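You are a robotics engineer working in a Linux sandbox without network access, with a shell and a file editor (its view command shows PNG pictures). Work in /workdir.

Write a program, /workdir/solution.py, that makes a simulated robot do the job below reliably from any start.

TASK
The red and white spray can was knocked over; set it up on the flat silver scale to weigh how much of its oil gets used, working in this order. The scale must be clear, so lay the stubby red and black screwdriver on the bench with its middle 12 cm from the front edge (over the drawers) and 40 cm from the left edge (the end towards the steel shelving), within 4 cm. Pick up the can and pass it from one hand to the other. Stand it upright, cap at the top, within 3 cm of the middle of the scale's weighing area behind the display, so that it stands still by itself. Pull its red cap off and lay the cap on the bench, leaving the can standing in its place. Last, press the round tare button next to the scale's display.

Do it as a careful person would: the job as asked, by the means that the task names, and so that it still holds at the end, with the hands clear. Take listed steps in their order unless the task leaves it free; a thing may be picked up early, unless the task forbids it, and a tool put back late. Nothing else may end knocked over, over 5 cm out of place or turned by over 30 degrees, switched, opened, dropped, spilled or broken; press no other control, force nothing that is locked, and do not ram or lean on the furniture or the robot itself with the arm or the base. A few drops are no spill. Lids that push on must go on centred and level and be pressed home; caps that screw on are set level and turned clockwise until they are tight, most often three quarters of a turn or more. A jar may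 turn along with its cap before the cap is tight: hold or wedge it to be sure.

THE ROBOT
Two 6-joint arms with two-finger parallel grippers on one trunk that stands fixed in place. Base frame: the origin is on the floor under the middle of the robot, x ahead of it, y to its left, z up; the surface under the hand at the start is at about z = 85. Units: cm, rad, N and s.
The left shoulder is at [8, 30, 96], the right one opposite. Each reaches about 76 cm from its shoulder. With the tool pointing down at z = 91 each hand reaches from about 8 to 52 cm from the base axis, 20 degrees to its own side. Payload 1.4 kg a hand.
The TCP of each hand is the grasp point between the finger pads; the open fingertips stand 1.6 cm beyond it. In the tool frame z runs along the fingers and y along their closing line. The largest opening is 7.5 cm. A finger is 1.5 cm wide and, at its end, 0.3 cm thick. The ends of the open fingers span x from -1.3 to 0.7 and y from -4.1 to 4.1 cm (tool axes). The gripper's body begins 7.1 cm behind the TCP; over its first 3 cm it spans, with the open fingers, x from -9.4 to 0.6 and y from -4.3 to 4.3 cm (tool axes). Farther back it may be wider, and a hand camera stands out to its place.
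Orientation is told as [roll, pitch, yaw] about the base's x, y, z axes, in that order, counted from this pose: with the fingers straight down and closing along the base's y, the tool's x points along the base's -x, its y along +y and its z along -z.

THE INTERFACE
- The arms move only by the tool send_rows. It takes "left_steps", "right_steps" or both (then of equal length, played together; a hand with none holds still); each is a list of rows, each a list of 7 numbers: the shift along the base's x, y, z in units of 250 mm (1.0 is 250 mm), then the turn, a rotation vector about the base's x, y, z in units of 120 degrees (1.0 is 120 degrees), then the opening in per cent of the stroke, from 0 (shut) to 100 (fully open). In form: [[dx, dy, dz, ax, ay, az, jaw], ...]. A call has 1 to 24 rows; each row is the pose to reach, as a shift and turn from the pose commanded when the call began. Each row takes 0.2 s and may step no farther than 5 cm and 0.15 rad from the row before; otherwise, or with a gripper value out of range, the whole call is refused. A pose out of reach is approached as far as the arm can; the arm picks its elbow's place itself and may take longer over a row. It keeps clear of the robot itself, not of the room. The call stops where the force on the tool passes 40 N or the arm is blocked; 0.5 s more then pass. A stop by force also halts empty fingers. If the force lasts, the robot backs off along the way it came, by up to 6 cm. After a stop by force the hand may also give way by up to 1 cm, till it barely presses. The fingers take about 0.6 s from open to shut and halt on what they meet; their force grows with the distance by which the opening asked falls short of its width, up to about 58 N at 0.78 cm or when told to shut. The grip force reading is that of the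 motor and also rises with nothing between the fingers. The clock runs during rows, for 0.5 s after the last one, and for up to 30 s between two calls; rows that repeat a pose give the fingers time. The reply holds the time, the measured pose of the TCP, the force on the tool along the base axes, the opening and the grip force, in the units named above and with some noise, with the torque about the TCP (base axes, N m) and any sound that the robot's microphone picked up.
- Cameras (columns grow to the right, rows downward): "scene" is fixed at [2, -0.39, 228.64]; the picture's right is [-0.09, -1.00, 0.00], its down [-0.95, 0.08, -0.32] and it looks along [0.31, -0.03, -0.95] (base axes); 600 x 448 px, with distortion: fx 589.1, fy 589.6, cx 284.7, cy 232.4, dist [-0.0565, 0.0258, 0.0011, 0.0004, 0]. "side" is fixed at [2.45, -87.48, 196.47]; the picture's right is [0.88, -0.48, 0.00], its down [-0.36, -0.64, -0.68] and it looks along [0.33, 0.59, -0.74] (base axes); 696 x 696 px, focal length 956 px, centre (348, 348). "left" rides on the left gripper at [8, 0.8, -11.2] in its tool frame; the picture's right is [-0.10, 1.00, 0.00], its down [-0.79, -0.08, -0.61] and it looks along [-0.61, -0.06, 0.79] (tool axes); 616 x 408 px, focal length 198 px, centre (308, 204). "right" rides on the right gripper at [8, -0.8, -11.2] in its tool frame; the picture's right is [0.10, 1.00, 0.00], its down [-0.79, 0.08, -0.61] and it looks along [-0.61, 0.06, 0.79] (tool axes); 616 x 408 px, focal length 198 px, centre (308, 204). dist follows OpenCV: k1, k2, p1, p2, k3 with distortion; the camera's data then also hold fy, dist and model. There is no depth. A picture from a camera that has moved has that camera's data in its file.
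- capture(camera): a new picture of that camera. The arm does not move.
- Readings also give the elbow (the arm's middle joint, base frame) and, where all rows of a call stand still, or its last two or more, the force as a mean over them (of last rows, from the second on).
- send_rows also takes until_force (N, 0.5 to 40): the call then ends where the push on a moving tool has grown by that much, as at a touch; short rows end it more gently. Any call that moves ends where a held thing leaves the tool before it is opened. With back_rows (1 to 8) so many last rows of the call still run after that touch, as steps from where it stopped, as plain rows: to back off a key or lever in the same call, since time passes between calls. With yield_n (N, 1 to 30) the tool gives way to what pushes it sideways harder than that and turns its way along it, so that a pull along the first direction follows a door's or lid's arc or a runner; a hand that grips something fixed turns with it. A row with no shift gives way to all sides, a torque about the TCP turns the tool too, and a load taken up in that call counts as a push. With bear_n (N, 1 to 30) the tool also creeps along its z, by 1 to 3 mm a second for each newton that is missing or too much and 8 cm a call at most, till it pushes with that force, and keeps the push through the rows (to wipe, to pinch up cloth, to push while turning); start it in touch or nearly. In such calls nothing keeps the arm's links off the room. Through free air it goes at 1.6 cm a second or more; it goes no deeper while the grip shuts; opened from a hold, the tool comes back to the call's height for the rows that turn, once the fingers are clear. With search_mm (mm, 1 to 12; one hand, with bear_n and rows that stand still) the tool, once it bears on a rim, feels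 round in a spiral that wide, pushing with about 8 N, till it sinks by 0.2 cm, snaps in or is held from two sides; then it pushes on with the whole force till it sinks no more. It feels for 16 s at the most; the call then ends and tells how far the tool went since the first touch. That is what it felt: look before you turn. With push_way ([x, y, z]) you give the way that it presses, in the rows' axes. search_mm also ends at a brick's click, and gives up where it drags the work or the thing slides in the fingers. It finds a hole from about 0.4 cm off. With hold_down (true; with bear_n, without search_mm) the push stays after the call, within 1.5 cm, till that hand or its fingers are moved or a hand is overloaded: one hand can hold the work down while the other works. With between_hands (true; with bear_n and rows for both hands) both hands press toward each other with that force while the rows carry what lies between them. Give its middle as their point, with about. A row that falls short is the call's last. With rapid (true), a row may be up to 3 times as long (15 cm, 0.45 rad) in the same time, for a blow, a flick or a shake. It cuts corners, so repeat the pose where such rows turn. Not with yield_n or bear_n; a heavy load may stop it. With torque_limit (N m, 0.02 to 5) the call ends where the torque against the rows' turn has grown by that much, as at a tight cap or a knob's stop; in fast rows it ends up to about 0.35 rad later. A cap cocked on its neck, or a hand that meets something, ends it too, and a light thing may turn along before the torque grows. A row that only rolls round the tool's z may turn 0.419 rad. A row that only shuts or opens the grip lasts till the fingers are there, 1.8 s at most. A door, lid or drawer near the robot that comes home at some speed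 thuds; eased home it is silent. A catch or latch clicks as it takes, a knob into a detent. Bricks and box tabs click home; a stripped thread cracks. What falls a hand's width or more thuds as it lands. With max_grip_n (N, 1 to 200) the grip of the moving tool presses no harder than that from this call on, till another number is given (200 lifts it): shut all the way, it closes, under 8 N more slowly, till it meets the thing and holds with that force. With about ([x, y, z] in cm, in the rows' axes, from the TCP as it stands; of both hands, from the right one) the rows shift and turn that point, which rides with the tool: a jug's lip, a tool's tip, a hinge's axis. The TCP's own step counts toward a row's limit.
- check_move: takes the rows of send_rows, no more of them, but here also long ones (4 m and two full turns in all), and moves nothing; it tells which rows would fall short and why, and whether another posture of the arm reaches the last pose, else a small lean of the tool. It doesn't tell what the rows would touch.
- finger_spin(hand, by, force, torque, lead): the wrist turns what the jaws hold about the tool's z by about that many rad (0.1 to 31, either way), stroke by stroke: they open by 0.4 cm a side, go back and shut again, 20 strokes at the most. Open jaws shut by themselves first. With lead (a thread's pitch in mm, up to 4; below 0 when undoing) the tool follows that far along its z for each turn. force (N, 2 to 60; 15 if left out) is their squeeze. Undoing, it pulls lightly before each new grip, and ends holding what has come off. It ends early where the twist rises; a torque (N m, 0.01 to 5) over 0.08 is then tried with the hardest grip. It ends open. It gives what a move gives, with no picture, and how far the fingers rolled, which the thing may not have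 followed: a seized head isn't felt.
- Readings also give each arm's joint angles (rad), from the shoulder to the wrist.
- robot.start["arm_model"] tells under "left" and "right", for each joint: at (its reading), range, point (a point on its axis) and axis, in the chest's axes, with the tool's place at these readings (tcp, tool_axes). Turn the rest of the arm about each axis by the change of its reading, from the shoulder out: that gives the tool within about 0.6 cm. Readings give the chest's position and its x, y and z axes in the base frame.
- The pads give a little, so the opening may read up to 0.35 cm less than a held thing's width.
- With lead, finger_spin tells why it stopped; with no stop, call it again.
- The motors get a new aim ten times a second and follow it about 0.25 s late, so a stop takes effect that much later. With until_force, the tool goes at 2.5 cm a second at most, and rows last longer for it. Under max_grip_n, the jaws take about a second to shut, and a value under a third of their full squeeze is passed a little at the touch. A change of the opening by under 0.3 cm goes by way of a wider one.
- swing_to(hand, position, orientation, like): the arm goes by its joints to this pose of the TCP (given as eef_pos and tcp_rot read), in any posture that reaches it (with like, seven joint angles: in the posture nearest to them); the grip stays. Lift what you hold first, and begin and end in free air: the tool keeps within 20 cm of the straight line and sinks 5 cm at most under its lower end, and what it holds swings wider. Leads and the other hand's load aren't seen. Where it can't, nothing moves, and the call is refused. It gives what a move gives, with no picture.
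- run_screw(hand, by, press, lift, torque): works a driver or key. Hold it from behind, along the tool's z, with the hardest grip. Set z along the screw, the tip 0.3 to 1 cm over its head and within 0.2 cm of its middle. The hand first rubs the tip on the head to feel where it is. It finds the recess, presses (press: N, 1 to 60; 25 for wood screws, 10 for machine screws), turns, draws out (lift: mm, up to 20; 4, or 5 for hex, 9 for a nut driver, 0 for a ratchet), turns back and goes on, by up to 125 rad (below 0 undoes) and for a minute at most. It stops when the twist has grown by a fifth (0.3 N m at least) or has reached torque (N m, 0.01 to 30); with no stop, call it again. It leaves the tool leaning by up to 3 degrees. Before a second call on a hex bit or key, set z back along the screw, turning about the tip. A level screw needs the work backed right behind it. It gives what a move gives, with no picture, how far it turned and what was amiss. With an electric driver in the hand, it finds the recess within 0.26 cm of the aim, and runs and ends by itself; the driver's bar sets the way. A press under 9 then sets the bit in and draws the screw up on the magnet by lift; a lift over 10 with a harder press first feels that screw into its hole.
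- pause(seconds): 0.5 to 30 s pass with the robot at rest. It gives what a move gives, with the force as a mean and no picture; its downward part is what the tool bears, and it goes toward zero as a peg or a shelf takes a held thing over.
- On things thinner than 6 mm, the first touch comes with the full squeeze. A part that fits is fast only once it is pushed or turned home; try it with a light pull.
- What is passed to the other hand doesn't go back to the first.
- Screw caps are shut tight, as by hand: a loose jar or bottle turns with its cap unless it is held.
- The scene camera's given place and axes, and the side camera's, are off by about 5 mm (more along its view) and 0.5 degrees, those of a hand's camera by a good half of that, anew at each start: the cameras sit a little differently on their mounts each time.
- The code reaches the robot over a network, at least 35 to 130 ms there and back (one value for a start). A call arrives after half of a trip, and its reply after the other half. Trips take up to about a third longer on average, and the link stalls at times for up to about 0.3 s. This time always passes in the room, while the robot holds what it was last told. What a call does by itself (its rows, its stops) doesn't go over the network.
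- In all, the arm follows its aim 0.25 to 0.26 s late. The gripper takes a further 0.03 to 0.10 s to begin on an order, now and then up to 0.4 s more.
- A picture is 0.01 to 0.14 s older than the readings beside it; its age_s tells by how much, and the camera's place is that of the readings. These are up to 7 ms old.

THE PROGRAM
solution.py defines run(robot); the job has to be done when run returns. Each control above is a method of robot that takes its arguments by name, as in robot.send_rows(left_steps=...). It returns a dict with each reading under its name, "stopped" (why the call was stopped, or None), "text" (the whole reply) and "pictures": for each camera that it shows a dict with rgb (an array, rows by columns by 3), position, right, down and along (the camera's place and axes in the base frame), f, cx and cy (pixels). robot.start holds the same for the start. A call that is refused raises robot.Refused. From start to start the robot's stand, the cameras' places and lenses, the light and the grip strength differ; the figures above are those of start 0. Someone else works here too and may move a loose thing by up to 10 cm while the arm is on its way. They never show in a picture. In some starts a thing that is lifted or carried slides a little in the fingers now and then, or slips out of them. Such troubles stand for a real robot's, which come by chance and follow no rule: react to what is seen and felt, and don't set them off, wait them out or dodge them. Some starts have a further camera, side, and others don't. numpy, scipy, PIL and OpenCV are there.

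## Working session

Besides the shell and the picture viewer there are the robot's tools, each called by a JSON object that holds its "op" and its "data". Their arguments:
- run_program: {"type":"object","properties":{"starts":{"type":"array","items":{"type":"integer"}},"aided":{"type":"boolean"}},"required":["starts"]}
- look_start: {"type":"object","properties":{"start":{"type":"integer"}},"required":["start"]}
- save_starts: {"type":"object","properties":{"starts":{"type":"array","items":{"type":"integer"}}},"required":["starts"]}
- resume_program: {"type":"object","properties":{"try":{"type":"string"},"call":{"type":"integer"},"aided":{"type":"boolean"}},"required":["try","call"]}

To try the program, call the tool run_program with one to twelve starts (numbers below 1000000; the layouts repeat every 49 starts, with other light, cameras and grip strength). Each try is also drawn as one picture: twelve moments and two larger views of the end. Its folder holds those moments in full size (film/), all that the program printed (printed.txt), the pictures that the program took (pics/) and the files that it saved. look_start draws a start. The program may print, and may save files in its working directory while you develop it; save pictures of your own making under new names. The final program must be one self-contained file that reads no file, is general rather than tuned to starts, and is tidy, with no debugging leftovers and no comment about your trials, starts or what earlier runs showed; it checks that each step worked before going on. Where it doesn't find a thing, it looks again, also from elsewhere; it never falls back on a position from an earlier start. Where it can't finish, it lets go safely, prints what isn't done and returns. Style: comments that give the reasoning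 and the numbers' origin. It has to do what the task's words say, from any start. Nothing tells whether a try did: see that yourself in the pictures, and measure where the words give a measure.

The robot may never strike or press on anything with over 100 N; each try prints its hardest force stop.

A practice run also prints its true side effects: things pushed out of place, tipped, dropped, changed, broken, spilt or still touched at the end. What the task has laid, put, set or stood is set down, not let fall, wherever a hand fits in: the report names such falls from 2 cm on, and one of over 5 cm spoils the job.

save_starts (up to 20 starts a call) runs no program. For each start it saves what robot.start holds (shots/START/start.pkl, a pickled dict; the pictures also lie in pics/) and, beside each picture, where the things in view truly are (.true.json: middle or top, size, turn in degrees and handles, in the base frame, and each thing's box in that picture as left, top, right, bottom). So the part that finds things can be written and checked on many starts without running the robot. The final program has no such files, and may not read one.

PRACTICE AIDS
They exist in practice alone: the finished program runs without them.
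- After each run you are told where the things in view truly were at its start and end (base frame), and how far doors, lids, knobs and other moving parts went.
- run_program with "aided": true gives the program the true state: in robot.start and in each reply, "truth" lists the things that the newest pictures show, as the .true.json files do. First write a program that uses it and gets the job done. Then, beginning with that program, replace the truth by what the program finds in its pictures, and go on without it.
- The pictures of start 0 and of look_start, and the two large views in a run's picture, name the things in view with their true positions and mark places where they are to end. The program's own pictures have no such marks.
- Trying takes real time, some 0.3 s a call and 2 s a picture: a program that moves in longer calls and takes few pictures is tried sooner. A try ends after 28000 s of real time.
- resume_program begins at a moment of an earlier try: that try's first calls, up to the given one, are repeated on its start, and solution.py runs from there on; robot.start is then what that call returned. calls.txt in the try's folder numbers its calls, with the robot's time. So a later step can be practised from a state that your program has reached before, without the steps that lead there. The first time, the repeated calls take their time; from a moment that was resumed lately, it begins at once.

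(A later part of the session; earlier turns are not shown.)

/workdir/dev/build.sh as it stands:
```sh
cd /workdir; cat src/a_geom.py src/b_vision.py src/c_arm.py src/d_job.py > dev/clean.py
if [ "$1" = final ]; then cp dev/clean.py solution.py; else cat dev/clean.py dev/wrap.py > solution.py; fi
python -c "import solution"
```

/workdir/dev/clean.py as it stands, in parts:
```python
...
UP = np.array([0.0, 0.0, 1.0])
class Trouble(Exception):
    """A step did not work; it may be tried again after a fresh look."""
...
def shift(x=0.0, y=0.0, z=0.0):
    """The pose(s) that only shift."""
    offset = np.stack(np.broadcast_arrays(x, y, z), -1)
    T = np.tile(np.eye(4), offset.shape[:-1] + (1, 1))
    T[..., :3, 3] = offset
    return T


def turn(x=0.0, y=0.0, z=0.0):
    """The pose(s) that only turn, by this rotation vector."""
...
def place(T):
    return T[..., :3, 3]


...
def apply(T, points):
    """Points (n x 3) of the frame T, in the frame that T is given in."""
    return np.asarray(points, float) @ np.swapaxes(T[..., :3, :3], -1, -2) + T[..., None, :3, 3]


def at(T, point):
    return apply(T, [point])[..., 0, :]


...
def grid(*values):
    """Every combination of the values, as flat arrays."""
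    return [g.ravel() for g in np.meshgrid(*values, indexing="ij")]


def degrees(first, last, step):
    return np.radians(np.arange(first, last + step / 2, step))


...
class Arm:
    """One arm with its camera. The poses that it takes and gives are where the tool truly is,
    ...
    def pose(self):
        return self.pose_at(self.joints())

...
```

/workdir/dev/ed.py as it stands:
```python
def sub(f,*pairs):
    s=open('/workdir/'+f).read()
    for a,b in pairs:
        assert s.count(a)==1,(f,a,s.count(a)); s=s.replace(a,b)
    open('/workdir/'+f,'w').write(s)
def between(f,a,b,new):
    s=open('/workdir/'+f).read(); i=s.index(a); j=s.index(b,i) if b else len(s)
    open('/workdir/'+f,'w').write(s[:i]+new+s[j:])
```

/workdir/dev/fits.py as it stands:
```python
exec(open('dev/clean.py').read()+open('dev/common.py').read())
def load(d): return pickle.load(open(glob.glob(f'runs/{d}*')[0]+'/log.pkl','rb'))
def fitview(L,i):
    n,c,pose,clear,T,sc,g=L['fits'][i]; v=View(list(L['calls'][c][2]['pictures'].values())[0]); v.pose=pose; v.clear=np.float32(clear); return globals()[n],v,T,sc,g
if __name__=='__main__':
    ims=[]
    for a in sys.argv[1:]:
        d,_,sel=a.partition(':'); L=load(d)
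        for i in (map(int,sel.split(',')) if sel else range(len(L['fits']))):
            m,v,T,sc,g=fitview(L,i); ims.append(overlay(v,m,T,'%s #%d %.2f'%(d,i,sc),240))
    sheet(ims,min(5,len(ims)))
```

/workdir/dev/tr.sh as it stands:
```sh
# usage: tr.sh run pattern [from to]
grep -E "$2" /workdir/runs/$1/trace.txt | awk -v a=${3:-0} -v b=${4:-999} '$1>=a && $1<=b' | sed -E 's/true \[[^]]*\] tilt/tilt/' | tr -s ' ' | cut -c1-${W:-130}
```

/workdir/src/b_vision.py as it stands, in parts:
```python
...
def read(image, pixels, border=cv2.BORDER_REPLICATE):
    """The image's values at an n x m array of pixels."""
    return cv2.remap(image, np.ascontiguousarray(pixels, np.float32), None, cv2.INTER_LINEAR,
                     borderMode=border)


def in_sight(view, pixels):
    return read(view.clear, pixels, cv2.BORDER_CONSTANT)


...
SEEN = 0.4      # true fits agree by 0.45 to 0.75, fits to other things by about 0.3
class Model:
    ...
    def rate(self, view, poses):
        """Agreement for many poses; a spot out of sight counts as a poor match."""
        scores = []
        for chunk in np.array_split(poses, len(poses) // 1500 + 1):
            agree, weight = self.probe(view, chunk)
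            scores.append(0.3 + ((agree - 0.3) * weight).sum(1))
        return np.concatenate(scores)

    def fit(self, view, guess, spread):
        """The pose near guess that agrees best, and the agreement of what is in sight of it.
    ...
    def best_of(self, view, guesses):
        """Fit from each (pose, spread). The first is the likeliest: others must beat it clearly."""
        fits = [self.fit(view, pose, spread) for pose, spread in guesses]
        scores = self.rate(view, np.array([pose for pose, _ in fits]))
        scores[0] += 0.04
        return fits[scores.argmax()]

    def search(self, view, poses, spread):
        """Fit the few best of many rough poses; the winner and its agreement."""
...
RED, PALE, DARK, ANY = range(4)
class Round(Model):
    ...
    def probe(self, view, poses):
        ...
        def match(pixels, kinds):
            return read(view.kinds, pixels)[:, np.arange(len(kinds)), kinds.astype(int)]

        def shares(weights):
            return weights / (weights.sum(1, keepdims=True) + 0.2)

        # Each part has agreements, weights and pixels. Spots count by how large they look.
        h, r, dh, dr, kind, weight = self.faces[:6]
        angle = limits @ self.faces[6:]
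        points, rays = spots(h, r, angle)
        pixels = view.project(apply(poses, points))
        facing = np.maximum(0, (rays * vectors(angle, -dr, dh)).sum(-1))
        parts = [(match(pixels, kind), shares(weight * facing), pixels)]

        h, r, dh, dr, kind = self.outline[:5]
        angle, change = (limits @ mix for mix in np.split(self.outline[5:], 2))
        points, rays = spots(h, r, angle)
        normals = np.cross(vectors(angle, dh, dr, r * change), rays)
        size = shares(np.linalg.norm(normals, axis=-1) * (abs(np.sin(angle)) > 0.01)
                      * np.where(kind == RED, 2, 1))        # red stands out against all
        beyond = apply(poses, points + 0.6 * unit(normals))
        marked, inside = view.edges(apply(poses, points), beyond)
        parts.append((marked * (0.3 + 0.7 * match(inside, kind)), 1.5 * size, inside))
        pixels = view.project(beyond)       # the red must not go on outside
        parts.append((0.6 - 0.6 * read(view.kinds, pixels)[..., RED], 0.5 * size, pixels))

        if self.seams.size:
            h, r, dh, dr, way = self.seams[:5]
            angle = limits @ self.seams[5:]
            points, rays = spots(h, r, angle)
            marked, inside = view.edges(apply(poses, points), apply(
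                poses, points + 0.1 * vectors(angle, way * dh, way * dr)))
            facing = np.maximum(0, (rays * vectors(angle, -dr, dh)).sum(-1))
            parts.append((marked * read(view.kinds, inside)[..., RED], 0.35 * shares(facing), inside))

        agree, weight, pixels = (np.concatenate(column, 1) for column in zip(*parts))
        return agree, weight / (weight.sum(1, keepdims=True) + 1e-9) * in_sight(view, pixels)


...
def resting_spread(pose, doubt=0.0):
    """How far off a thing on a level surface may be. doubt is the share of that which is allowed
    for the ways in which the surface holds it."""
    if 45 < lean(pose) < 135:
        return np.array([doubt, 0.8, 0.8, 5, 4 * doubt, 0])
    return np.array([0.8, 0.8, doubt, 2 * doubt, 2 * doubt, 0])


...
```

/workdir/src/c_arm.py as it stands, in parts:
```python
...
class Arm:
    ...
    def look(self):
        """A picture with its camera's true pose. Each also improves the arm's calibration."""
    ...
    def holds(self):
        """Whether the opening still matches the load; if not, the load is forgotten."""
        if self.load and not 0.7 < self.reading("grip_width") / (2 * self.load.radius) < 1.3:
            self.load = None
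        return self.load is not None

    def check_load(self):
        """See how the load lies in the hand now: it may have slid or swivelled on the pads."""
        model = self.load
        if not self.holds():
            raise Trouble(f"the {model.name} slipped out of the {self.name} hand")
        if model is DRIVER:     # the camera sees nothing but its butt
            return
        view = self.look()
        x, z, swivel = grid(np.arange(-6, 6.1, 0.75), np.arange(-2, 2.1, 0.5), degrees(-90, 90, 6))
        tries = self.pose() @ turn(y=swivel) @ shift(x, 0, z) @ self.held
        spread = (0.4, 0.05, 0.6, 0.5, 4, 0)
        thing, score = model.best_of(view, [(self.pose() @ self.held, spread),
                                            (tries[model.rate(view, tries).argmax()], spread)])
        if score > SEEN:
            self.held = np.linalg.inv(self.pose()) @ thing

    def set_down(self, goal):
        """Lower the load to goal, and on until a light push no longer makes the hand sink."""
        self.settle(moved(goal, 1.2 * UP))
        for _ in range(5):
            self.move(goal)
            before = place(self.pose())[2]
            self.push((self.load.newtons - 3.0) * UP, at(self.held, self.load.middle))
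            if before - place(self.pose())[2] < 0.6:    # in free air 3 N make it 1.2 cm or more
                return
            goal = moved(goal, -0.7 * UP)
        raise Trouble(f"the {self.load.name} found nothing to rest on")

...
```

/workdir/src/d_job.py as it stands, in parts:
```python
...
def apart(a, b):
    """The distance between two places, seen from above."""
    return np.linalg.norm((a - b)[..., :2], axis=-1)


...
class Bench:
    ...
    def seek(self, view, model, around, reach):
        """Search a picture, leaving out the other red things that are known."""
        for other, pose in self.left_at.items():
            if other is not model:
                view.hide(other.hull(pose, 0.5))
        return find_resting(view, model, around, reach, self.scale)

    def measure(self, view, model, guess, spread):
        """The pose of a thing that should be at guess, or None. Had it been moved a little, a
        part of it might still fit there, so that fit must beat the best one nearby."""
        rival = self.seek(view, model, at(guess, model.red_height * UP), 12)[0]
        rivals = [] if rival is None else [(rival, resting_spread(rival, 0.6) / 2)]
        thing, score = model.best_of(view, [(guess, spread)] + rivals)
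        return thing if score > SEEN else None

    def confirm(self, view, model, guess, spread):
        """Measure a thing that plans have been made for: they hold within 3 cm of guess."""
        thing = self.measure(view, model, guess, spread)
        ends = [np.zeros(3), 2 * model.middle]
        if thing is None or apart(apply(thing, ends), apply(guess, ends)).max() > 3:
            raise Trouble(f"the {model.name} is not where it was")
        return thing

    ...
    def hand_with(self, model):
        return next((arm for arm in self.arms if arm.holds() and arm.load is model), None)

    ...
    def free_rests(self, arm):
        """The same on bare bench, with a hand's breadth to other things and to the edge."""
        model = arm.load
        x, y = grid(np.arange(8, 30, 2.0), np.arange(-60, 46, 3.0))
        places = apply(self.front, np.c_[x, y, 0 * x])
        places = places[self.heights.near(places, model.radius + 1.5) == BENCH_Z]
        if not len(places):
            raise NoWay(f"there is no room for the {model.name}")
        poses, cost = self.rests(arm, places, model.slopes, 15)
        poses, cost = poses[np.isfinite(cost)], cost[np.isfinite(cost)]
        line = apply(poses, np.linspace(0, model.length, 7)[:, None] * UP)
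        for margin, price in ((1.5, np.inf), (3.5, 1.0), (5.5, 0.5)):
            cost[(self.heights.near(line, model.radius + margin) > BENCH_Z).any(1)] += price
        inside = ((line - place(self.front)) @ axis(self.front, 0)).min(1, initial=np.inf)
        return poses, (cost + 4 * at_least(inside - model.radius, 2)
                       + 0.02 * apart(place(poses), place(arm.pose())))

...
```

{"op": "run_program", "data": {"starts": [1,2,3,5], "aided": true}}

```text
start 1: the program ran to its end; ended at 304 s after 142 calls; force stops 0; side effects: lubricant can is still touched; picture: runs/013_start1/film.png
truly, at the start (base frame, cm): stubby screwdriver middle [62.8, -5.0, 88.4], turned -90.0 degrees; loading bench top [68.5, -7.5, 85.0], turned -90.0 degrees; penetrating oil can middle [64.4, -37.6, 88.3], turned -150.0 degrees; parts scale pan top [64.8, -5.0, 86.8], turned -90.0 degrees; parts scale tare button middle [54.4, -10.5, 86.9], slid to -0.0 (shut 0.0, open 0.2); oilstone middle [51.2, -38.2, 86.2], turned -1.0 degrees; sponge middle [60.0, 35.0, 86.6]; tape measure middle [59.0, -20.0, 88.3], turned -90.0 degrees; clamp drawer middle [55.1, -36.0, 72.1], slid to 0.0 (shut 0.0, open 38.0); tool drawer middle [55.1, 21.0, 72.1], slid to 0.0 (shut 0.0, open 38.0); job card middle [70.5, -31.0, 85.1], turned -86.0 degrees; lid middle [67.9, -43.9, 88.3], turned -150.0 degrees; aluminium offcut middle [69.2, 47.0, 86.1], turned -90.0 degrees; parts scale middle [63.0, -5.0, 85.9], turned -90.0 degrees; aluminium offcut middle [71.0, 43.9, 85.8], turned -90.0 degrees; scrap tin middle [71.0, 46.0, 88.0], turned -90.0 degrees
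truly, at the end (base frame, cm): stubby screwdriver middle [49.4, 16.1, 86.6], turned -63.0 degrees; loading bench top [68.5, -7.5, 85.0], turned -90.0 degrees; penetrating oil can middle [65.1, -5.1, 97.6], turned 41.0 degrees; parts scale pan top [64.8, -5.0, 86.8], turned -90.0 degrees; parts scale tare button middle [54.4, -10.5, 86.9], slid to -0.0 (shut 0.0, open 0.2); lid middle [64.8, -4.9, 104.8], turned 41.0 degrees; parts scale middle [63.0, -5.0, 85.9], turned -90.0 degrees; chuck lever middle [68.9, 10.1, 89.6], turned to 90.3 degrees (shut 0.0, open 100.0); tape measure middle [59.0, -20.0, 88.3], turned -90.0 degrees; right chuck jaw middle [76.8, 12.2, 91.1], slid to 0.79 (shut 0.0, open 1.0); round aluminium slug middle [85.8, -14.6, 87.0], turned -90.0 degrees; round aluminium slug middle [79.0, 16.0, 91.7], turned -87.0 degrees; oilstone middle [51.2, -38.2, 86.2], turned -1.0 degrees; left chuck jaw middle [76.8, 19.8, 91.1], slid to 0.79 (shut 0.0, open 1.0); spoked aluminium wheel middle [90.5, -1.0, 86.4], turned -80.0 degrees; rear chuck jaw middle [83.4, 16.0, 91.1], slid to 0.79 (shut 0.0, open 1.0)
truly, parts that move: parts scale tare button slides from 0 (shut) to 2 (open) mm: -0 at the start, -0 to -0 on the way, -0 at the end; clamp drawer slides from 0 (shut) to 380 (open) mm: 0 at the start, 0 to 0 on the way, 0 at the end; tool drawer slides from 0 (shut) to 380 (open) mm: 0 at the start, 0 to 0 on the way, 0 at the end; chuck lever turns from 0 (shut) to 100 (open) degrees: 90.3 at the start, 90.3 to 90.3 on the way, 90.3 at the end; right chuck jaw slides from 0 (shut) to 10 (open) mm: 7.9 at the start, 7.9 to 7.9 on the way, 7.9 at the end; left chuck jaw slides from 0 (shut) to 10 (open) mm: 7.9 at the start, 7.9 to 7.9 on the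 way, 7.9 at the end; rear chuck jaw slides from 0 (shut) to 10 (open) mm: 7.9 at the start, 7.9 to 7.9 on the way, 7.9 at the end
While passing the can and standing it on the scale: the can is not where it was.
While passing the can and standing it on the scale: the can is not where it was.
While passing the can and standing it on the scale: the can is not where it was.
While passing the can and standing it on the scale: the can is not where it was.
While passing the can and standing it on the scale: the can is not where it was.
While passing the can and standing it on the scale: the can is not where it was.
While passing the can and standing it on the scale: the can is not where it was.
While passing the can and standing it on the scale: the can is not where it was.
While passing the can and standing it on the scale: the can has slid in the left hand.
While passing the can and standing it on the scale: there is no way to set the can down.
While passing the can and standing it on the scale: there is no way to set the can down.
While passing the can and standing it on the scale: there is no way to set the can down.
While putting things down, there is no way to set the can down.
While putting things down, there is no way to set the can down.
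While putting things down, there is no way to set the can down.
Not done: passing the can and standing it on the scale; pulling the cap off; laying the cap on the bench; checking that the screwdriver is still in its place; checking that the can is still in its place; pressing the tare button.

start 2: the program ran to its end; ended at 268 s after 140 calls; force stops 0; side effects: none; picture: runs/013_start2/film.png
truly, at the start (base frame, cm): stubby screwdriver middle [57.8, -10.0, 88.4], turned -90.0 degrees; loading bench top [63.5, -12.5, 85.0], turned -90.0 degrees; penetrating oil can middle [59.4, -42.6, 88.3], turned -150.0 degrees; parts scale pan top [59.8, -10.0, 86.8], turned -90.0 degrees; parts scale tare button middle [49.4, -15.5, 86.9], slid to -0.0 (shut 0.0, open 0.2); oilstone middle [46.2, -43.2, 86.2], turned -1.0 degrees; tape measure middle [54.0, -25.0, 88.3], turned -90.0 degrees; sponge middle [55.0, 30.0, 86.6]; clamp drawer middle [50.1, -41.0, 72.1], slid to 0.0 (shut 0.0, open 38.0); tool drawer middle [50.1, 16.0, 72.1], slid to 0.0 (shut 0.0, open 38.0); job card middle [65.5, -36.0, 85.1], turned -86.0 degrees; aluminium offcut middle [64.2, 42.0, 86.1], turned -90.0 degrees; parts scale middle [58.0, -10.0, 85.9], turned -90.0 degrees; scrap tin middle [66.0, 41.0, 88.0], turned -90.0 degrees; lid middle [62.9, -48.9, 88.3], turned -150.0 degrees; aluminium offcut middle [67.8, 42.1, 85.9], turned -90.0 degrees
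truly, at the end (base frame, cm): stubby screwdriver middle [44.0, 10.8, 86.6], turned -71.0 degrees; loading bench top [63.5, -12.5, 85.0], turned -90.0 degrees; penetrating oil can middle [60.2, -10.4, 94.9], turned 43.0 degrees; parts scale pan top [59.8, -10.0, 86.8], turned -90.0 degrees; parts scale tare button middle [49.4, -15.5, 86.9], slid to -0.0 (shut 0.0, open 0.2); oilstone middle [46.2, -43.2, 86.2], turned -1.0 degrees; sponge middle [55.0, 30.0, 86.6]; tape measure middle [54.0, -25.0, 88.3], turned -90.0 degrees; clamp drawer middle [50.1, -41.0, 72.1], slid to 0.0 (shut 0.0, open 38.0); aluminium offcut middle [64.2, 42.0, 86.1], turned -90.0 degrees; scrap tin middle [66.0, 41.0, 88.0], turned -90.0 degrees; job card middle [65.5, -36.0, 85.1], turned -86.0 degrees; inspection stamp middle [66.0, -51.5, 88.5], turned -148.0 degrees; aluminium offcut middle [67.8, 42.1, 85.9], turned -90.0 degrees; ink pad middle [62.5, -61.0, 85.6], turned -93.0 degrees; parts scale middle [58.0, -10.0, 85.9], turned -90.0 degrees
truly, parts that move: parts scale tare button slides from 0 (shut) to 2 (open) mm: -0 at the start, -0 to 2 on the way, -0 at the end; clamp drawer slides from 0 (shut) to 380 (open) mm: 0 at the start, 0 to 0 on the way, 0 at the end; tool drawer slides from 0 (shut) to 380 (open) mm: 0 at the start, 0 to 0 on the way, 0 at the end; chuck lever turns from 0 (shut) to 100 (open) degrees: 90.3 at the start, 90.3 to 90.3 on the way, 90.3 at the end; right chuck jaw slides from 0 (shut) to 10 (open) mm: 7.9 at the start, 7.9 to 7.9 on the way, 7.9 at the end; left chuck jaw slides from 0 (shut) to 10 (open) mm: 7.9 at the start, 7.9 to 7.9 on the way, 7.9 at the end; rear chuck jaw slides from 0 (shut) to 10 (open) mm: 7.9 at the start, 7.9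 to 7.9 on the way, 7.9 at the end
The job is done.

start 3: the program ran to its end; ended at 323 s after 167 calls; force stops 0; side effects: none; picture: runs/013_start3/film.png
truly, at the start (base frame, cm): stubby screwdriver middle [52.8, -5.0, 88.4], turned -90.0 degrees; loading bench top [58.5, -7.5, 85.0], turned -90.0 degrees; penetrating oil can middle [54.4, -37.6, 88.3], turned -150.0 degrees; parts scale pan top [54.8, -5.0, 86.8], turned -90.0 degrees; parts scale tare button middle [44.4, -10.5, 86.9], slid to -0.0 (shut 0.0, open 0.2); oilstone middle [41.2, -38.2, 86.2], turned -1.0 degrees; sponge middle [50.0, 35.0, 86.6]; tape measure middle [49.0, -20.0, 88.3], turned -90.0 degrees; clamp drawer middle [45.1, -36.0, 72.1], slid to 0.0 (shut 0.0, open 38.0); tool drawer middle [45.1, 21.0, 72.1], slid to 0.0 (shut 0.0, open 38.0); job card middle [60.5, -31.0, 85.1], turned -86.0 degrees; lid middle [57.9, -43.9, 88.3], turned -150.0 degrees; aluminium offcut middle [61.0, 43.9, 85.8], turned -90.0 degrees; aluminium offcut middle [59.2, 47.0, 86.1], turned -90.0 degrees; scrap tin middle [61.0, 46.0, 88.0], turned -90.0 degrees; inspection stamp middle [61.0, -46.5, 88.5], turned -148.0 degrees
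truly, at the end (base frame, cm): stubby screwdriver middle [39.7, 15.4, 86.6], turned -69.0 degrees; loading bench top [58.5, -7.5, 85.0], turned -90.0 degrees; penetrating oil can middle [55.2, -5.5, 94.9], turned 28.0 degrees; parts scale pan top [54.8, -5.0, 86.8], turned -90.0 degrees; parts scale tare button middle [44.4, -10.5, 86.9], slid to -0.0 (shut 0.0, open 0.2); oilstone middle [41.2, -38.2, 86.2], turned -1.0 degrees; sponge middle [50.0, 35.0, 86.6]; tape measure middle [49.0, -20.0, 88.3], turned -90.0 degrees; aluminium offcut middle [59.2, 47.0, 86.1], turned -90.0 degrees; inspection stamp middle [61.0, -46.5, 88.5], turned -148.0 degrees; scrap tin middle [61.0, 46.0, 88.0], turned -90.0 degrees; clamp drawer middle [45.1, -36.0, 72.1], slid to 0.0 (shut 0.0, open 38.0); aluminium offcut middle [61.0, 43.9, 85.8], turned -90.0 degrees; job card middle [60.5, -31.0, 85.1], turned -86.0 degrees; ink pad middle [57.5, -56.0, 85.6], turned -93.0 degrees; aluminium offcut middle [62.8, 47.1, 85.9], turned -90.0 degrees
truly, parts that move: parts scale tare button slides from 0 (shut) to 2 (open) mm: -0 at the start, -0 to 1.9 on the way, -0 at the end; clamp drawer slides from 0 (shut) to 380 (open) mm: 0 at the start, 0 to 0 on the way, 0 at the end; tool drawer slides from 0 (shut) to 380 (open) mm: 0 at the start, 0 to 0 on the way, 0 at the end; chuck lever turns from 0 (shut) to 100 (open) degrees: 90.3 at the start, 90.3 to 90.3 on the way, 90.3 at the end; right chuck jaw slides from 0 (shut) to 10 (open) mm: 7.9 at the start, 7.9 to 7.9 on the way, 7.9 at the end; left chuck jaw slides from 0 (shut) to 10 (open) mm: 7.9 at the start, 7.9 to 7.9 on the way, 7.9 at the end; rear chuck jaw slides from 0 (shut) to 10 (open) mm: 7.9 at the start,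 7.9 to 7.9 on the way, 7.9 at the end
While laying the screwdriver in its place: the left hand stopped: stopped in row 9 (left hand): the held thing left the tool; the commanded pose is now the measured one.
The job is done.

start 5: the program ran to its end; ended at 400 s after 204 calls; force stops 0; side effects: none; picture: runs/013_start5/film.png
truly, at the start (base frame, cm): stubby screwdriver middle [57.8, 0.0, 88.4], turned -90.0 degrees; loading bench top [63.5, -2.5, 85.0], turned -90.0 degrees; penetrating oil can middle [59.4, -32.6, 88.3], turned -150.0 degrees; parts scale pan top [59.8, 0.0, 86.8], turned -90.0 degrees; parts scale tare button middle [49.4, -5.5, 86.9], slid to -0.0 (shut 0.0, open 0.2); oilstone middle [46.2, -33.2, 86.2], turned -1.0 degrees; sponge middle [55.0, 40.0, 86.6]; tool drawer middle [50.1, 26.0, 72.1], slid to 0.0 (shut 0.0, open 38.0); clamp drawer middle [50.1, -31.0, 72.1], slid to 0.0 (shut 0.0, open 38.0); tape measure middle [54.0, -15.0, 88.3], turned -90.0 degrees; chuck lever middle [63.9, 15.1, 89.6], turned to 90.3 degrees (shut 0.0, open 100.0); aluminium offcut middle [66.0, 48.9, 85.8], turned -90.0 degrees; left chuck jaw middle [71.8, 24.8, 91.1], slid to 0.79 (shut 0.0, open 1.0); aluminium offcut middle [64.2, 52.0, 86.1], turned -90.0 degrees; scrap tin middle [66.0, 51.0, 88.0], turned -90.0 degrees; lid middle [62.9, -38.9, 88.3], turned -150.0 degrees
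truly, at the end (base frame, cm): stubby screwdriver middle [43.4, 19.8, 86.6], turned -60.0 degrees; loading bench top [63.5, -2.5, 85.0], turned -90.0 degrees; penetrating oil can middle [59.9, -0.5, 94.9], turned 74.0 degrees; parts scale pan top [59.8, 0.0, 86.8], turned -90.0 degrees; parts scale tare button middle [49.4, -5.5, 86.9], slid to -0.0 (shut 0.0, open 0.2); oilstone middle [46.2, -33.2, 86.2], turned -1.0 degrees; sponge middle [55.0, 40.0, 86.6]; lid middle [61.0, -36.1, 87.3], turned -25.0 degrees; tape measure middle [54.0, -15.0, 88.3], turned -90.0 degrees; ink pad middle [62.5, -51.0, 85.6], turned -93.0 degrees; clamp drawer middle [50.1, -31.0, 72.1], slid to 0.0 (shut 0.0, open 38.0); inspection stamp middle [66.0, -41.5, 88.5], turned -148.0 degrees; aluminium offcut middle [64.2, 52.0, 86.1], turned -90.0 degrees; tool drawer middle [50.1, 26.0, 72.1], slid to 0.0 (shut 0.0, open 38.0); scrap tin middle [66.0, 51.0, 88.0], turned -90.0 degrees; aluminium offcut middle [66.0, 48.9, 85.8], turned -90.0 degrees
truly, parts that move: parts scale tare button slides from 0 (shut) to 2 (open) mm: -0 at the start, -0 to 2 on the way, -0 at the end; tool drawer slides from 0 (shut) to 380 (open) mm: 0 at the start, 0 to 0 on the way, 0 at the end; clamp drawer slides from 0 (shut) to 380 (open) mm: 0 at the start, 0 to 0 on the way, 0 at the end; chuck lever turns from 0 (shut) to 100 (open) degrees: 90.3 at the start, 90.3 to 90.3 on the way, 90.3 at the end; left chuck jaw slides from 0 (shut) to 10 (open) mm: 7.9 at the start, 7.9 to 7.9 on the way, 7.9 at the end; right chuck jaw slides from 0 (shut) to 10 (open) mm: 7.9 at the start, 7.9 to 7.9 on the way, 7.9 at the end; rear chuck jaw slides from 0 (shut) to 10 (open) mm: 7.9 at the start, 7.9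 to 7.9 on the way, 7.9 at the end
While passing the can and standing it on the scale: the can is not where it was.
While passing the can and standing it on the scale: the can is not where it was.
While passing the can and standing it on the scale: the can is not where it was.
While passing the can and standing it on the scale: the can is not where it was.
While passing the can and standing it on the scale: the can is not where it was.
While passing the can and standing it on the scale: the can is not where it was.
While passing the can and standing it on the scale: the can is not where it was.
The job is done.
```

```bash
cd /workdir; sh dev/tr.sh 013_start1 'FIT|TROUB|rival' 44 68; sh dev/tr.sh 013_start1 'FIT|TROUB|rival|load' 120 142; echo;  sh dev/tr.sh 013_start5 'FIT|TROUB|rival' 44 68; echo; W=170 sh dev/tr.sh 013_start3 'FIT|TROUB|TEXT|jaws|travel' 26 42
```

```text
 45 FIT#9 scale 0.64 [63. -4.9 86.8] az0 p-90 moved [ 0.01 -0. 0. ] 
 45 FIT#10 can 0.73 [ 60.4 -30.1 88.3] az-60 p-0 search tilt 90 est-true [0.02 0.43 0. ]
 47 .rival 0.69 [ 60.1 -31.2 88.3] az-59 p-0
 47 FIT#11 can 0.71 [ 60.7 -31.2 87.8] az-61 p-2 moved [ 0.22 -1.12 -0.28] tilt 90 est-true [ 0.25 -0.69 -0.3 ]
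 49 .rival 0.40 [ 66.1 -41.3 88.3] az-63 p-0
 49 FIT#12 can 0.65 [ 60.4 -31.2 87.9] az-60 p-1 moved [-0.25 0.09 0.07] tilt 90 est-true [-0.01 -0.61 -0.23]
 52 .rival 0.59 [ 60.1 -31.2 88.3] az-60 p-0
 52 FIT#13 can 0.63 [ 60.4 -31.4 88. ] az-61 p-1 moved [-0.05 -0.29 -0.01] tilt 90 est-true [-0.06 -0.9 -0.24]
 58 FIT#14 can 0.53 [ 58.6 -30.1 94. ] az-52 p40 moved [-0.28 2.08 -4.64] tilt 90 est-true [-0.22 1.22 -4.24]
 62 FIT#15 can 0.59 [ 45. -2.6 103.7] az44 p-25 moved [ 0.03 -0.07 0.27] tilt 36 est-true [-0.27 3. -1.85]
 64 .rival 0.00 
 64 FIT#16 can 0.37 [ 43.1 -3.4 104.3] az43 p-29 moved [-2.08 -1.05 1.12] tilt 36 est-true [-2.35 1.96 -0.78]
 64 TROUBLE the can is not where it was
120 .rival 0.32 [50.3 -3.5 85. ] az0 p-90
120 FIT#30 can 0.37 [ 44.7 -5.3 102.8] az53 p-21 moved [-1.23 -1.63 1.9 ] tilt 43 est-true [-2.51 1.58 -0.29]
120 TROUBLE the can is not where it was
126 FIT#31 can 0.59 [ 45.8 -3.3 100.8] az30 p-42 moved [ 0.58 -3.06 2.64] tilt 43 est-true [-0.72 0.36 0.25]
126 r tool in load [-0.2 -0. 4.6] az-0 p-44
128 .rival 0.30 [49.3 -4.4 85. ] az0 p-90
128 FIT#32 can 0.73 [ 45.8 -2. 100. ] az22 p-47 moved [-0.07 0.32 -0.24] tilt 43 est-true [-0.78 0.77 0.06]
131 .rival 0.32 [43.5 -7.4 85. ] az0 p-90
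131 FIT#33 can 0.71 [ 46. -2. 100.2] az21 p-47 moved [ 0.23 -0.13 0.15] tilt 43 est-true [-0.56 0.64 0.22]
140 FIT#34 can 0.59 [ 45.9 -2.1 100.5] az18 p-46 moved [ 0.05 -0.22 -0.06] tilt 43 est-true [-0.56 0.44 0.24]
140 l tool in load [-0.4 0. 11.1] az0 p10
142 FIT#35 can 0.55 [60.4 -2.4 98.1] az-30 p-14 moved [ 3.08 -1.85 1.29] tilt 3 est-true [ 2.11 -1.21 2.56]
142 l tool in load [-2. 0.1 5.2] az-0 p-66
142 TROUBLE the can has slid in the left hand
142 TROUBLE there is no way to set the can down
142 TROUBLE there is no way to set the can down
142 TROUBLE there is no way to set the can down
142 TROUBLE there is no way to set the can down
142 TROUBLE there is no way to set the can down
142 TROUBLE there is no way to set the can down
142 TROUBLE there is no way to set the can down
142 TROUBLE there is no way to set the can down
142 TROUBLE there is no way to set the can down

 44 .rival 0.69 [ 55.1 -26.1 88.3] az-60 p-0
 44 FIT#11 can 0.73 [ 56.2 -26.2 87.4] az-62 p-1 moved [ 0.56 -0.34 -0.71] tilt 90 est-true [ 0.59 -0.72 -0.72]
 46 .rival 0.41 [ 57.8 -13.9 88.3] az-91 p-0
 46 FIT#12 can 0.65 [ 55.2 -25.9 87.9] az-61 p-1 moved [-0.85 0.32 0.51] tilt 90 est-true [-0.26 -0.41 -0.21]
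 49 .rival 0.59 [ 54.9 -26. 88.3] az-60 p-0
 49 FIT#13 can 0.64 [ 55.2 -26.1 87.9] az-61 p-1 moved [-0.04 -0.24 -0.05] tilt 90 est-true [-0.29 -0.65 -0.26]
 59 FIT#14 can 0.53 [ 53.8 -24.6 94.3] az-57 p40 moved [-0.64 1.93 -4.66] tilt 90 est-true [-0.67 1.14 -4.32]
 64 FIT#15 can 0.57 [ 39.7 -2.6 103.7] az45 p-21 moved [-0.01 0.25 -0.15] tilt 35 est-true [ 0.74 3.55 -2.56]
 66 .rival 0.00 
 66 FIT#16 can 0.31 [ 40.6 -1.6 104.7] az46 p-23 moved [0.69 0.99 1.27] tilt 35 est-true [ 1.44 4.43 -1.31]
 66 TROUBLE the can is not where it was

 28 l jaws 0.0 3.47 56.3 [52.7 -2. 88.7] az-85 p43
 29 TEXT ['stopped in row 9 (left hand): the held thing left the tool; the commanded pose is now the measured one']
 29 TROUBLE the left hand stopped: stopped in row 9 (left hand): the held thing left the tool; the commanded pose is now the measured one
 31 l jaws 1.6 1.58 0.1 [52.7 -0.4 92.7] az-85 p42
 33 l travel [ 31. 40. 105.] az20 p60 err [ 0.01 0.14 -0.18] [-0.1 0. 0. ] sp4.5 w 1.58
 34 FIT#8 scale 0.60 [53. -5.1 86.8] az0 p-90 moved [0. 0. 0.] 
 34 FIT#9 can 0.72 [ 50.4 -30.8 88.3] az-60 p-0 search tilt 90 est-true [ 0.06 -0.27 0. ]
 34 FIT#10 screwdriver 0.58 [52.5 0.7 88.5] az-86 p-0 search tilt 0 est-true [-0.02 -0.16 0.1 ]
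 35 l travel [ 44.7 1.8 103. ] az-36 p50 err [-0.04 0.19 0.24] [-0.2 0.1 -0.5] sp7.7 w 1.58
 36 l jaws 7.5 7.48 0.0 [ 45.1 1.8 103. ] az-36 p50
 37 FIT#11 screwdriver 0.58 [52.2 0.9 88.5] az-87 p2 moved [-0.32 0.19 -0.18] tilt 0 est-true [-0.34 0.03 -0.08]
 38 l jaws 6.4 6.42 0.0 [ 45.1 1.8 103. ] az-35 p50
 39 l travel [51.8 1.8 94.3] az-80 p48 err [-0.11 0.15 -0.06] [-0.4 -0.2 -0. ] sp4.7 w 6.42
 40 FIT#12 screwdriver 0.49 [52.8 1.1 88.3] az-87 p2 moved [ 0.55 0.27 -0.19] tilt 0 est-true [ 0.21 0.31 -0.27]
```

View /workdir/runs/013_start2/film.png

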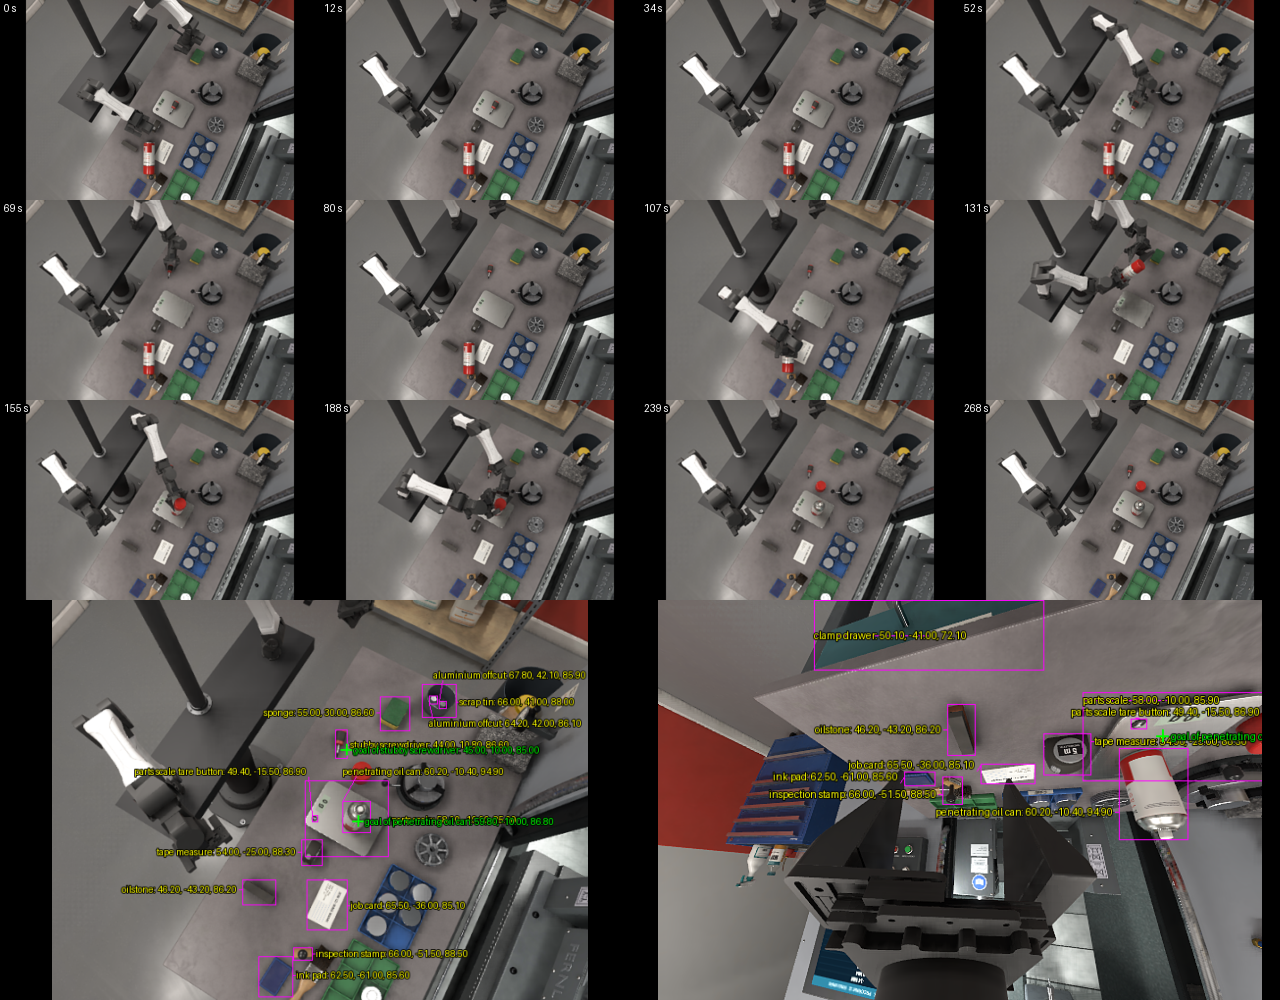

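```bash
cd /workdir; python - <<'EOF'
exec(open('/workdir/dev/ed.py').read())
sub('src/b_vision.py',
("parts = [(match(pixels, kind), shares(weight * facing), pixels)]","parts = [(match(pixels, kind), 0.3 * shares(weight * facing), pixels)]"),
("1.5 * size, inside","0.45 * size, inside"),("0.5 * size, pixels","0.15 * size, pixels"),
("""            parts.append((marked * read(view.kinds, inside)[..., RED], 0.35 * shares(facing), inside))
""","""            parts.append((marked * read(view.kinds, inside)[..., RED], 0.1 * shares(facing), inside))
"""),
("return agree, weight / (weight.sum(1, keepdims=True) + 1e-9) * in_sight(view, pixels)","return agree, weight * in_sight(view, pixels)"),
("""        def shares(weights):
""","""        def shares(weights):    # they add up to 1, unless there is next to nothing to see
"""))
EOF
sh dev/build.sh; cat > dev/t11.py <<'EOF'
exec(open('dev/fits.py').read().split("if __name__")[0])
ims=[]
for d in sys.argv[1:]:
    L=load(d)
    for i,f in enumerate(L['fits']):
        m,v,T,sc,g=fitview(L,i); r=L['calls'][f[1]][2]; cam=list(r['pictures'])[0]
        if cam not in('left','right') or not isinstance(m,Round): continue
        rd=[c[2] for c in L['calls'][:f[1]+1] if cam+'_gripper_force' in c[2]][-1]
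        if rd[cam+'_gripper_force']<20: continue
        class R: start=L['start']
        a=Arm(R,cam,dict(L['start'])); tool=v.pose@np.linalg.inv(a.camera)
        key = {'can': ('penetrating oil can', 8.1), 'cap': ('lid', 2.3)}[m.name]
        c=([x['centre'] for x in r['truth'] if x['name']==key[0]] or [np.nan])[0]
        if not np.linalg.norm(at(g,key[1]*UP)-c)<2: continue
        spread=(0.4, 0.05, 0.6, 0.5, 4, 0)
        X,s=m.fit(v,g,spread); out='%s %2d %s %s %.2f rate %.2f e%.1f'%(d,i,cam[0],m.name,s,m.rate(v,X[None])[0],np.linalg.norm(at(X,key[1]*UP)-c))
        for sl,sw in ((6,90),(3,21)):
            x, z, swivel = grid(np.arange(-sl, sl+.1, 0.5), np.arange(-2, 2.1, 0.5), degrees(-sw, sw, 3))
            tries=tool@turn(y=swivel)@shift(x,0,z)@np.linalg.inv(tool)@g
            Y,s2=m.fit(v,tries[m.rate(v,tries).argmax()],spread); out+=' | %.2f rate %.2f e%.1f'%(s2,m.rate(v,Y[None])[0],np.linalg.norm(at(Y,key[1]*UP)-c))
        print(out,flush=True)
EOF
(python dev/t11.py 013_start1 013_start2 012_start1 > /tmp/a & python dev/t11.py 013_start3 013_start5 011_start4 > /tmp/b; wait); cat /tmp/a /tmp/b
```

```text
013_start1 14 r can 0.42 rate 0.39 e0.6 | 0.42 rate 0.40 e0.6 | 0.42 rate 0.40 e0.6
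013_start1 34 l can 0.59 rate 0.47 e0.7 | 0.59 rate 0.47 e0.7 | 0.59 rate 0.47 e0.7
013_start1 35 l can 0.54 rate 0.44 e0.8 | 0.54 rate 0.44 e0.8 | 0.54 rate 0.44 e0.8
013_start2 14 r can 0.57 rate 0.51 e1.1 | 0.57 rate 0.51 e1.1 | 0.57 rate 0.51 e1.1
013_start2 15 r can 0.41 rate 0.39 e1.3 | 0.48 rate 0.38 e2.8 | 0.47 rate 0.38 e1.2
013_start2 18 l can 0.58 rate 0.44 e1.1 | 0.58 rate 0.44 e1.1 | 0.58 rate 0.44 e1.1
013_start2 19 l can 0.58 rate 0.44 e0.6 | 0.56 rate 0.44 e1.5 | 0.56 rate 0.44 e1.5
013_start2 25 r cap 0.80 rate 0.65 e0.8 | 0.80 rate 0.66 e0.7 | 0.80 rate 0.66 e0.7
013_start2 26 r cap 0.80 rate 0.65 e0.7 | 0.80 rate 0.66 e0.7 | 0.80 rate 0.66 e0.7
012_start1 13 r can 0.44 rate 0.42 e0.6 | 0.44 rate 0.42 e0.6 | 0.44 rate 0.42 e0.6
012_start1 14 r can 0.37 rate 0.36 e1.0 | 0.51 rate 0.40 e2.0 | 0.51 rate 0.40 e2.0
012_start1 17 l can 0.58 rate 0.46 e1.0 | 0.58 rate 0.46 e1.0 | 0.58 rate 0.46 e1.0
012_start1 18 l can 0.55 rate 0.44 e0.9 | 0.55 rate 0.44 e0.9 | 0.55 rate 0.44 e0.9
013_start3 19 r can 0.65 rate 0.59 e0.6 | 0.65 rate 0.59 e0.6 | 0.65 rate 0.59 e0.6
013_start3 20 r can 0.43 rate 0.41 e0.6 | 0.52 rate 0.41 e4.7 | 0.50 rate 0.39 e0.7
013_start3 23 l can 0.57 rate 0.44 e0.6 | 0.57 rate 0.44 e0.6 | 0.57 rate 0.44 e0.6
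013_start3 24 l can 0.54 rate 0.42 e0.5 | 0.45 rate 0.40 e1.1 | 0.45 rate 0.40 e1.1
013_start3 30 r cap 0.80 rate 0.65 e0.3 | 0.76 rate 0.67 e0.5 | 0.76 rate 0.67 e0.5
013_start3 31 r cap 0.81 rate 0.66 e0.8 | 0.81 rate 0.66 e0.8 | 0.81 rate 0.66 e0.8
013_start5 14 r can 0.45 rate 0.42 e0.4 | 0.52 rate 0.40 e1.6 | 0.52 rate 0.40 e1.6
013_start5 32 l can 0.52 rate 0.43 e0.7 | 0.51 rate 0.43 e0.7 | 0.51 rate 0.43 e0.7
013_start5 33 l can 0.56 rate 0.43 e0.3 | 0.52 rate 0.42 e1.7 | 0.52 rate 0.42 e1.7
013_start5 39 r cap 0.76 rate 0.64 e0.5 | 0.76 rate 0.65 e0.6 | 0.76 rate 0.65 e0.6
013_start5 40 r cap 0.78 rate 0.66 e0.6 | 0.78 rate 0.66 e0.6 | 0.78 rate 0.66 e0.6
011_start4 14 r can 0.65 rate 0.58 e1.0 | 0.65 rate 0.58 e1.0 | 0.65 rate 0.58 e1.0
011_start4 15 r can 0.60 rate 0.54 e1.5 | 0.60 rate 0.54 e1.5 | 0.60 rate 0.54 e1.5
011_start4 18 l can 0.60 rate 0.44 e0.9 | 0.51 rate 0.43 e0.9 | 0.51 rate 0.43 e0.9
011_start4 19 l can 0.51 rate 0.41 e0.8 | 0.51 rate 0.41 e0.8 | 0.51 rate 0.41 e0.8
011_start4 26 r cap 0.82 rate 0.74 e1.2 | 0.82 rate 0.74 e1.2 | 0.82 rate 0.74 e1.2
```

```bash
cd /workdir; python - <<'EOF'
exec(open('/workdir/dev/ed.py').read())
sub('src/b_vision.py',("keepdims=True) + 0.2)","keepdims=True) + 0.3)"))
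between('src/c_arm.py','    def check_load(self):','    def set_down','''    def slid(self, view):
        """The pose that fits a picture best, of those into which the load can slide and swivel
        between the pads."""
        x, z, swivel = grid(np.arange(-4, 4.1, 0.5), np.arange(-2, 2.1, 0.5), degrees(-30, 30, 3))
        poses = self.pose() @ turn(y=swivel) @ shift(x, 0, z) @ self.held
        return poses[self.load.rate(view, poses).argmax()]

    def check_load(self):
        """See that the load is still there, and how it lies in the hand now."""
        model = self.load
        if not self.holds():
            raise Trouble(f"the {model.name} slipped out of the {self.name} hand")
        view, spread = self.look(), (0.4, 0.05, 0.6, 0.5, 3, 0)
        thing, score = model.best_of(view, [(self.pose() @ self.held, spread),
                                            (self.slid(view), spread)])
        if score > SEEN:
            self.held = np.linalg.inv(self.pose()) @ thing

''')
sub('src/d_job.py',
("""        rival = self.seek(view, model, at(guess, model.red_height * UP), 12)[0]
        rivals = [] if rival is None else [(rival, resting_spread(rival, 0.6) / 2)]
""","""        if holder := self.hand_with(model):
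            rivals = [(holder.slid(view), spread)]
        else:
            rival = self.seek(view, model, at(guess, model.red_height * UP), 12)[0]
            rivals = [] if rival is None else [(rival, resting_spread(rival, 0.6) / 2)]
"""),
("""        \"\"\"Measure a thing that plans have been made for: they hold within 3 cm of guess.\"\"\"
""","""        \"\"\"Measure a thing that plans have been made for. Among other things these hold within
        3 cm of guess; in free air, farther.\"\"\"
"""),
("""        ends = [np.zeros(3), 2 * model.middle]
        if thing is None or apart(apply(thing, ends), apply(guess, ends)).max() > 3:
""","""        ends, limit = [np.zeros(3), 2 * model.middle], 8 if self.hand_with(model) else 3
        if thing is None or apart(apply(thing, ends), apply(guess, ends)).max() > limit:
"""),
("+ 0.02 * apart(place(poses), place(arm.pose())))","+ 0.05 * apart(place(poses), place(arm.home)))"))
EOF
sh dev/build.sh; python --version; cat > dev/sum.py <<'EOF'
exec(open('dev/fits.py').read().split("if __name__")[0])
import re
for d in sorted(glob.glob('runs/'+sys.argv[1]+'*'),key=lambda d:int(d.split('start')[1])):
    L=pickle.load(open(d+'/log.pkl','rb')); last={}
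    for n,kw,r in L['calls']:
        for t in (r.get('truth') or []): last[t['name']]=t
    tr=open(d+'/trace.txt').read()
    heard=[(i+1,r['heard']) for i,(n,kw,r) in enumerate(L['calls']) if r.get('heard')]
    out=d[5:]+' %s'%heard
    if last:
        o=np.array(last['parts scale pan']['top'])-[59.8,0,86.8]; g=np.array([float(x) for x in re.search(r'goal \[(.*?)\]',tr).group(1).split()])
        out+=' goalerr %s lid %s'%((g-o-[45,20,85])[:2].round(1),(last['lid']['centre']-o).round(1))
    out+=' minscore '+' '.join('%s:%.2f#%d'%(k[:3],*min((f[5],i) for i,f in enumerate(L['fits']) if f[0]==k)) for k in sorted({f[0] for f in L['fits']}))
    print(out)
EOF
```

```text
Python 3.13.15
```

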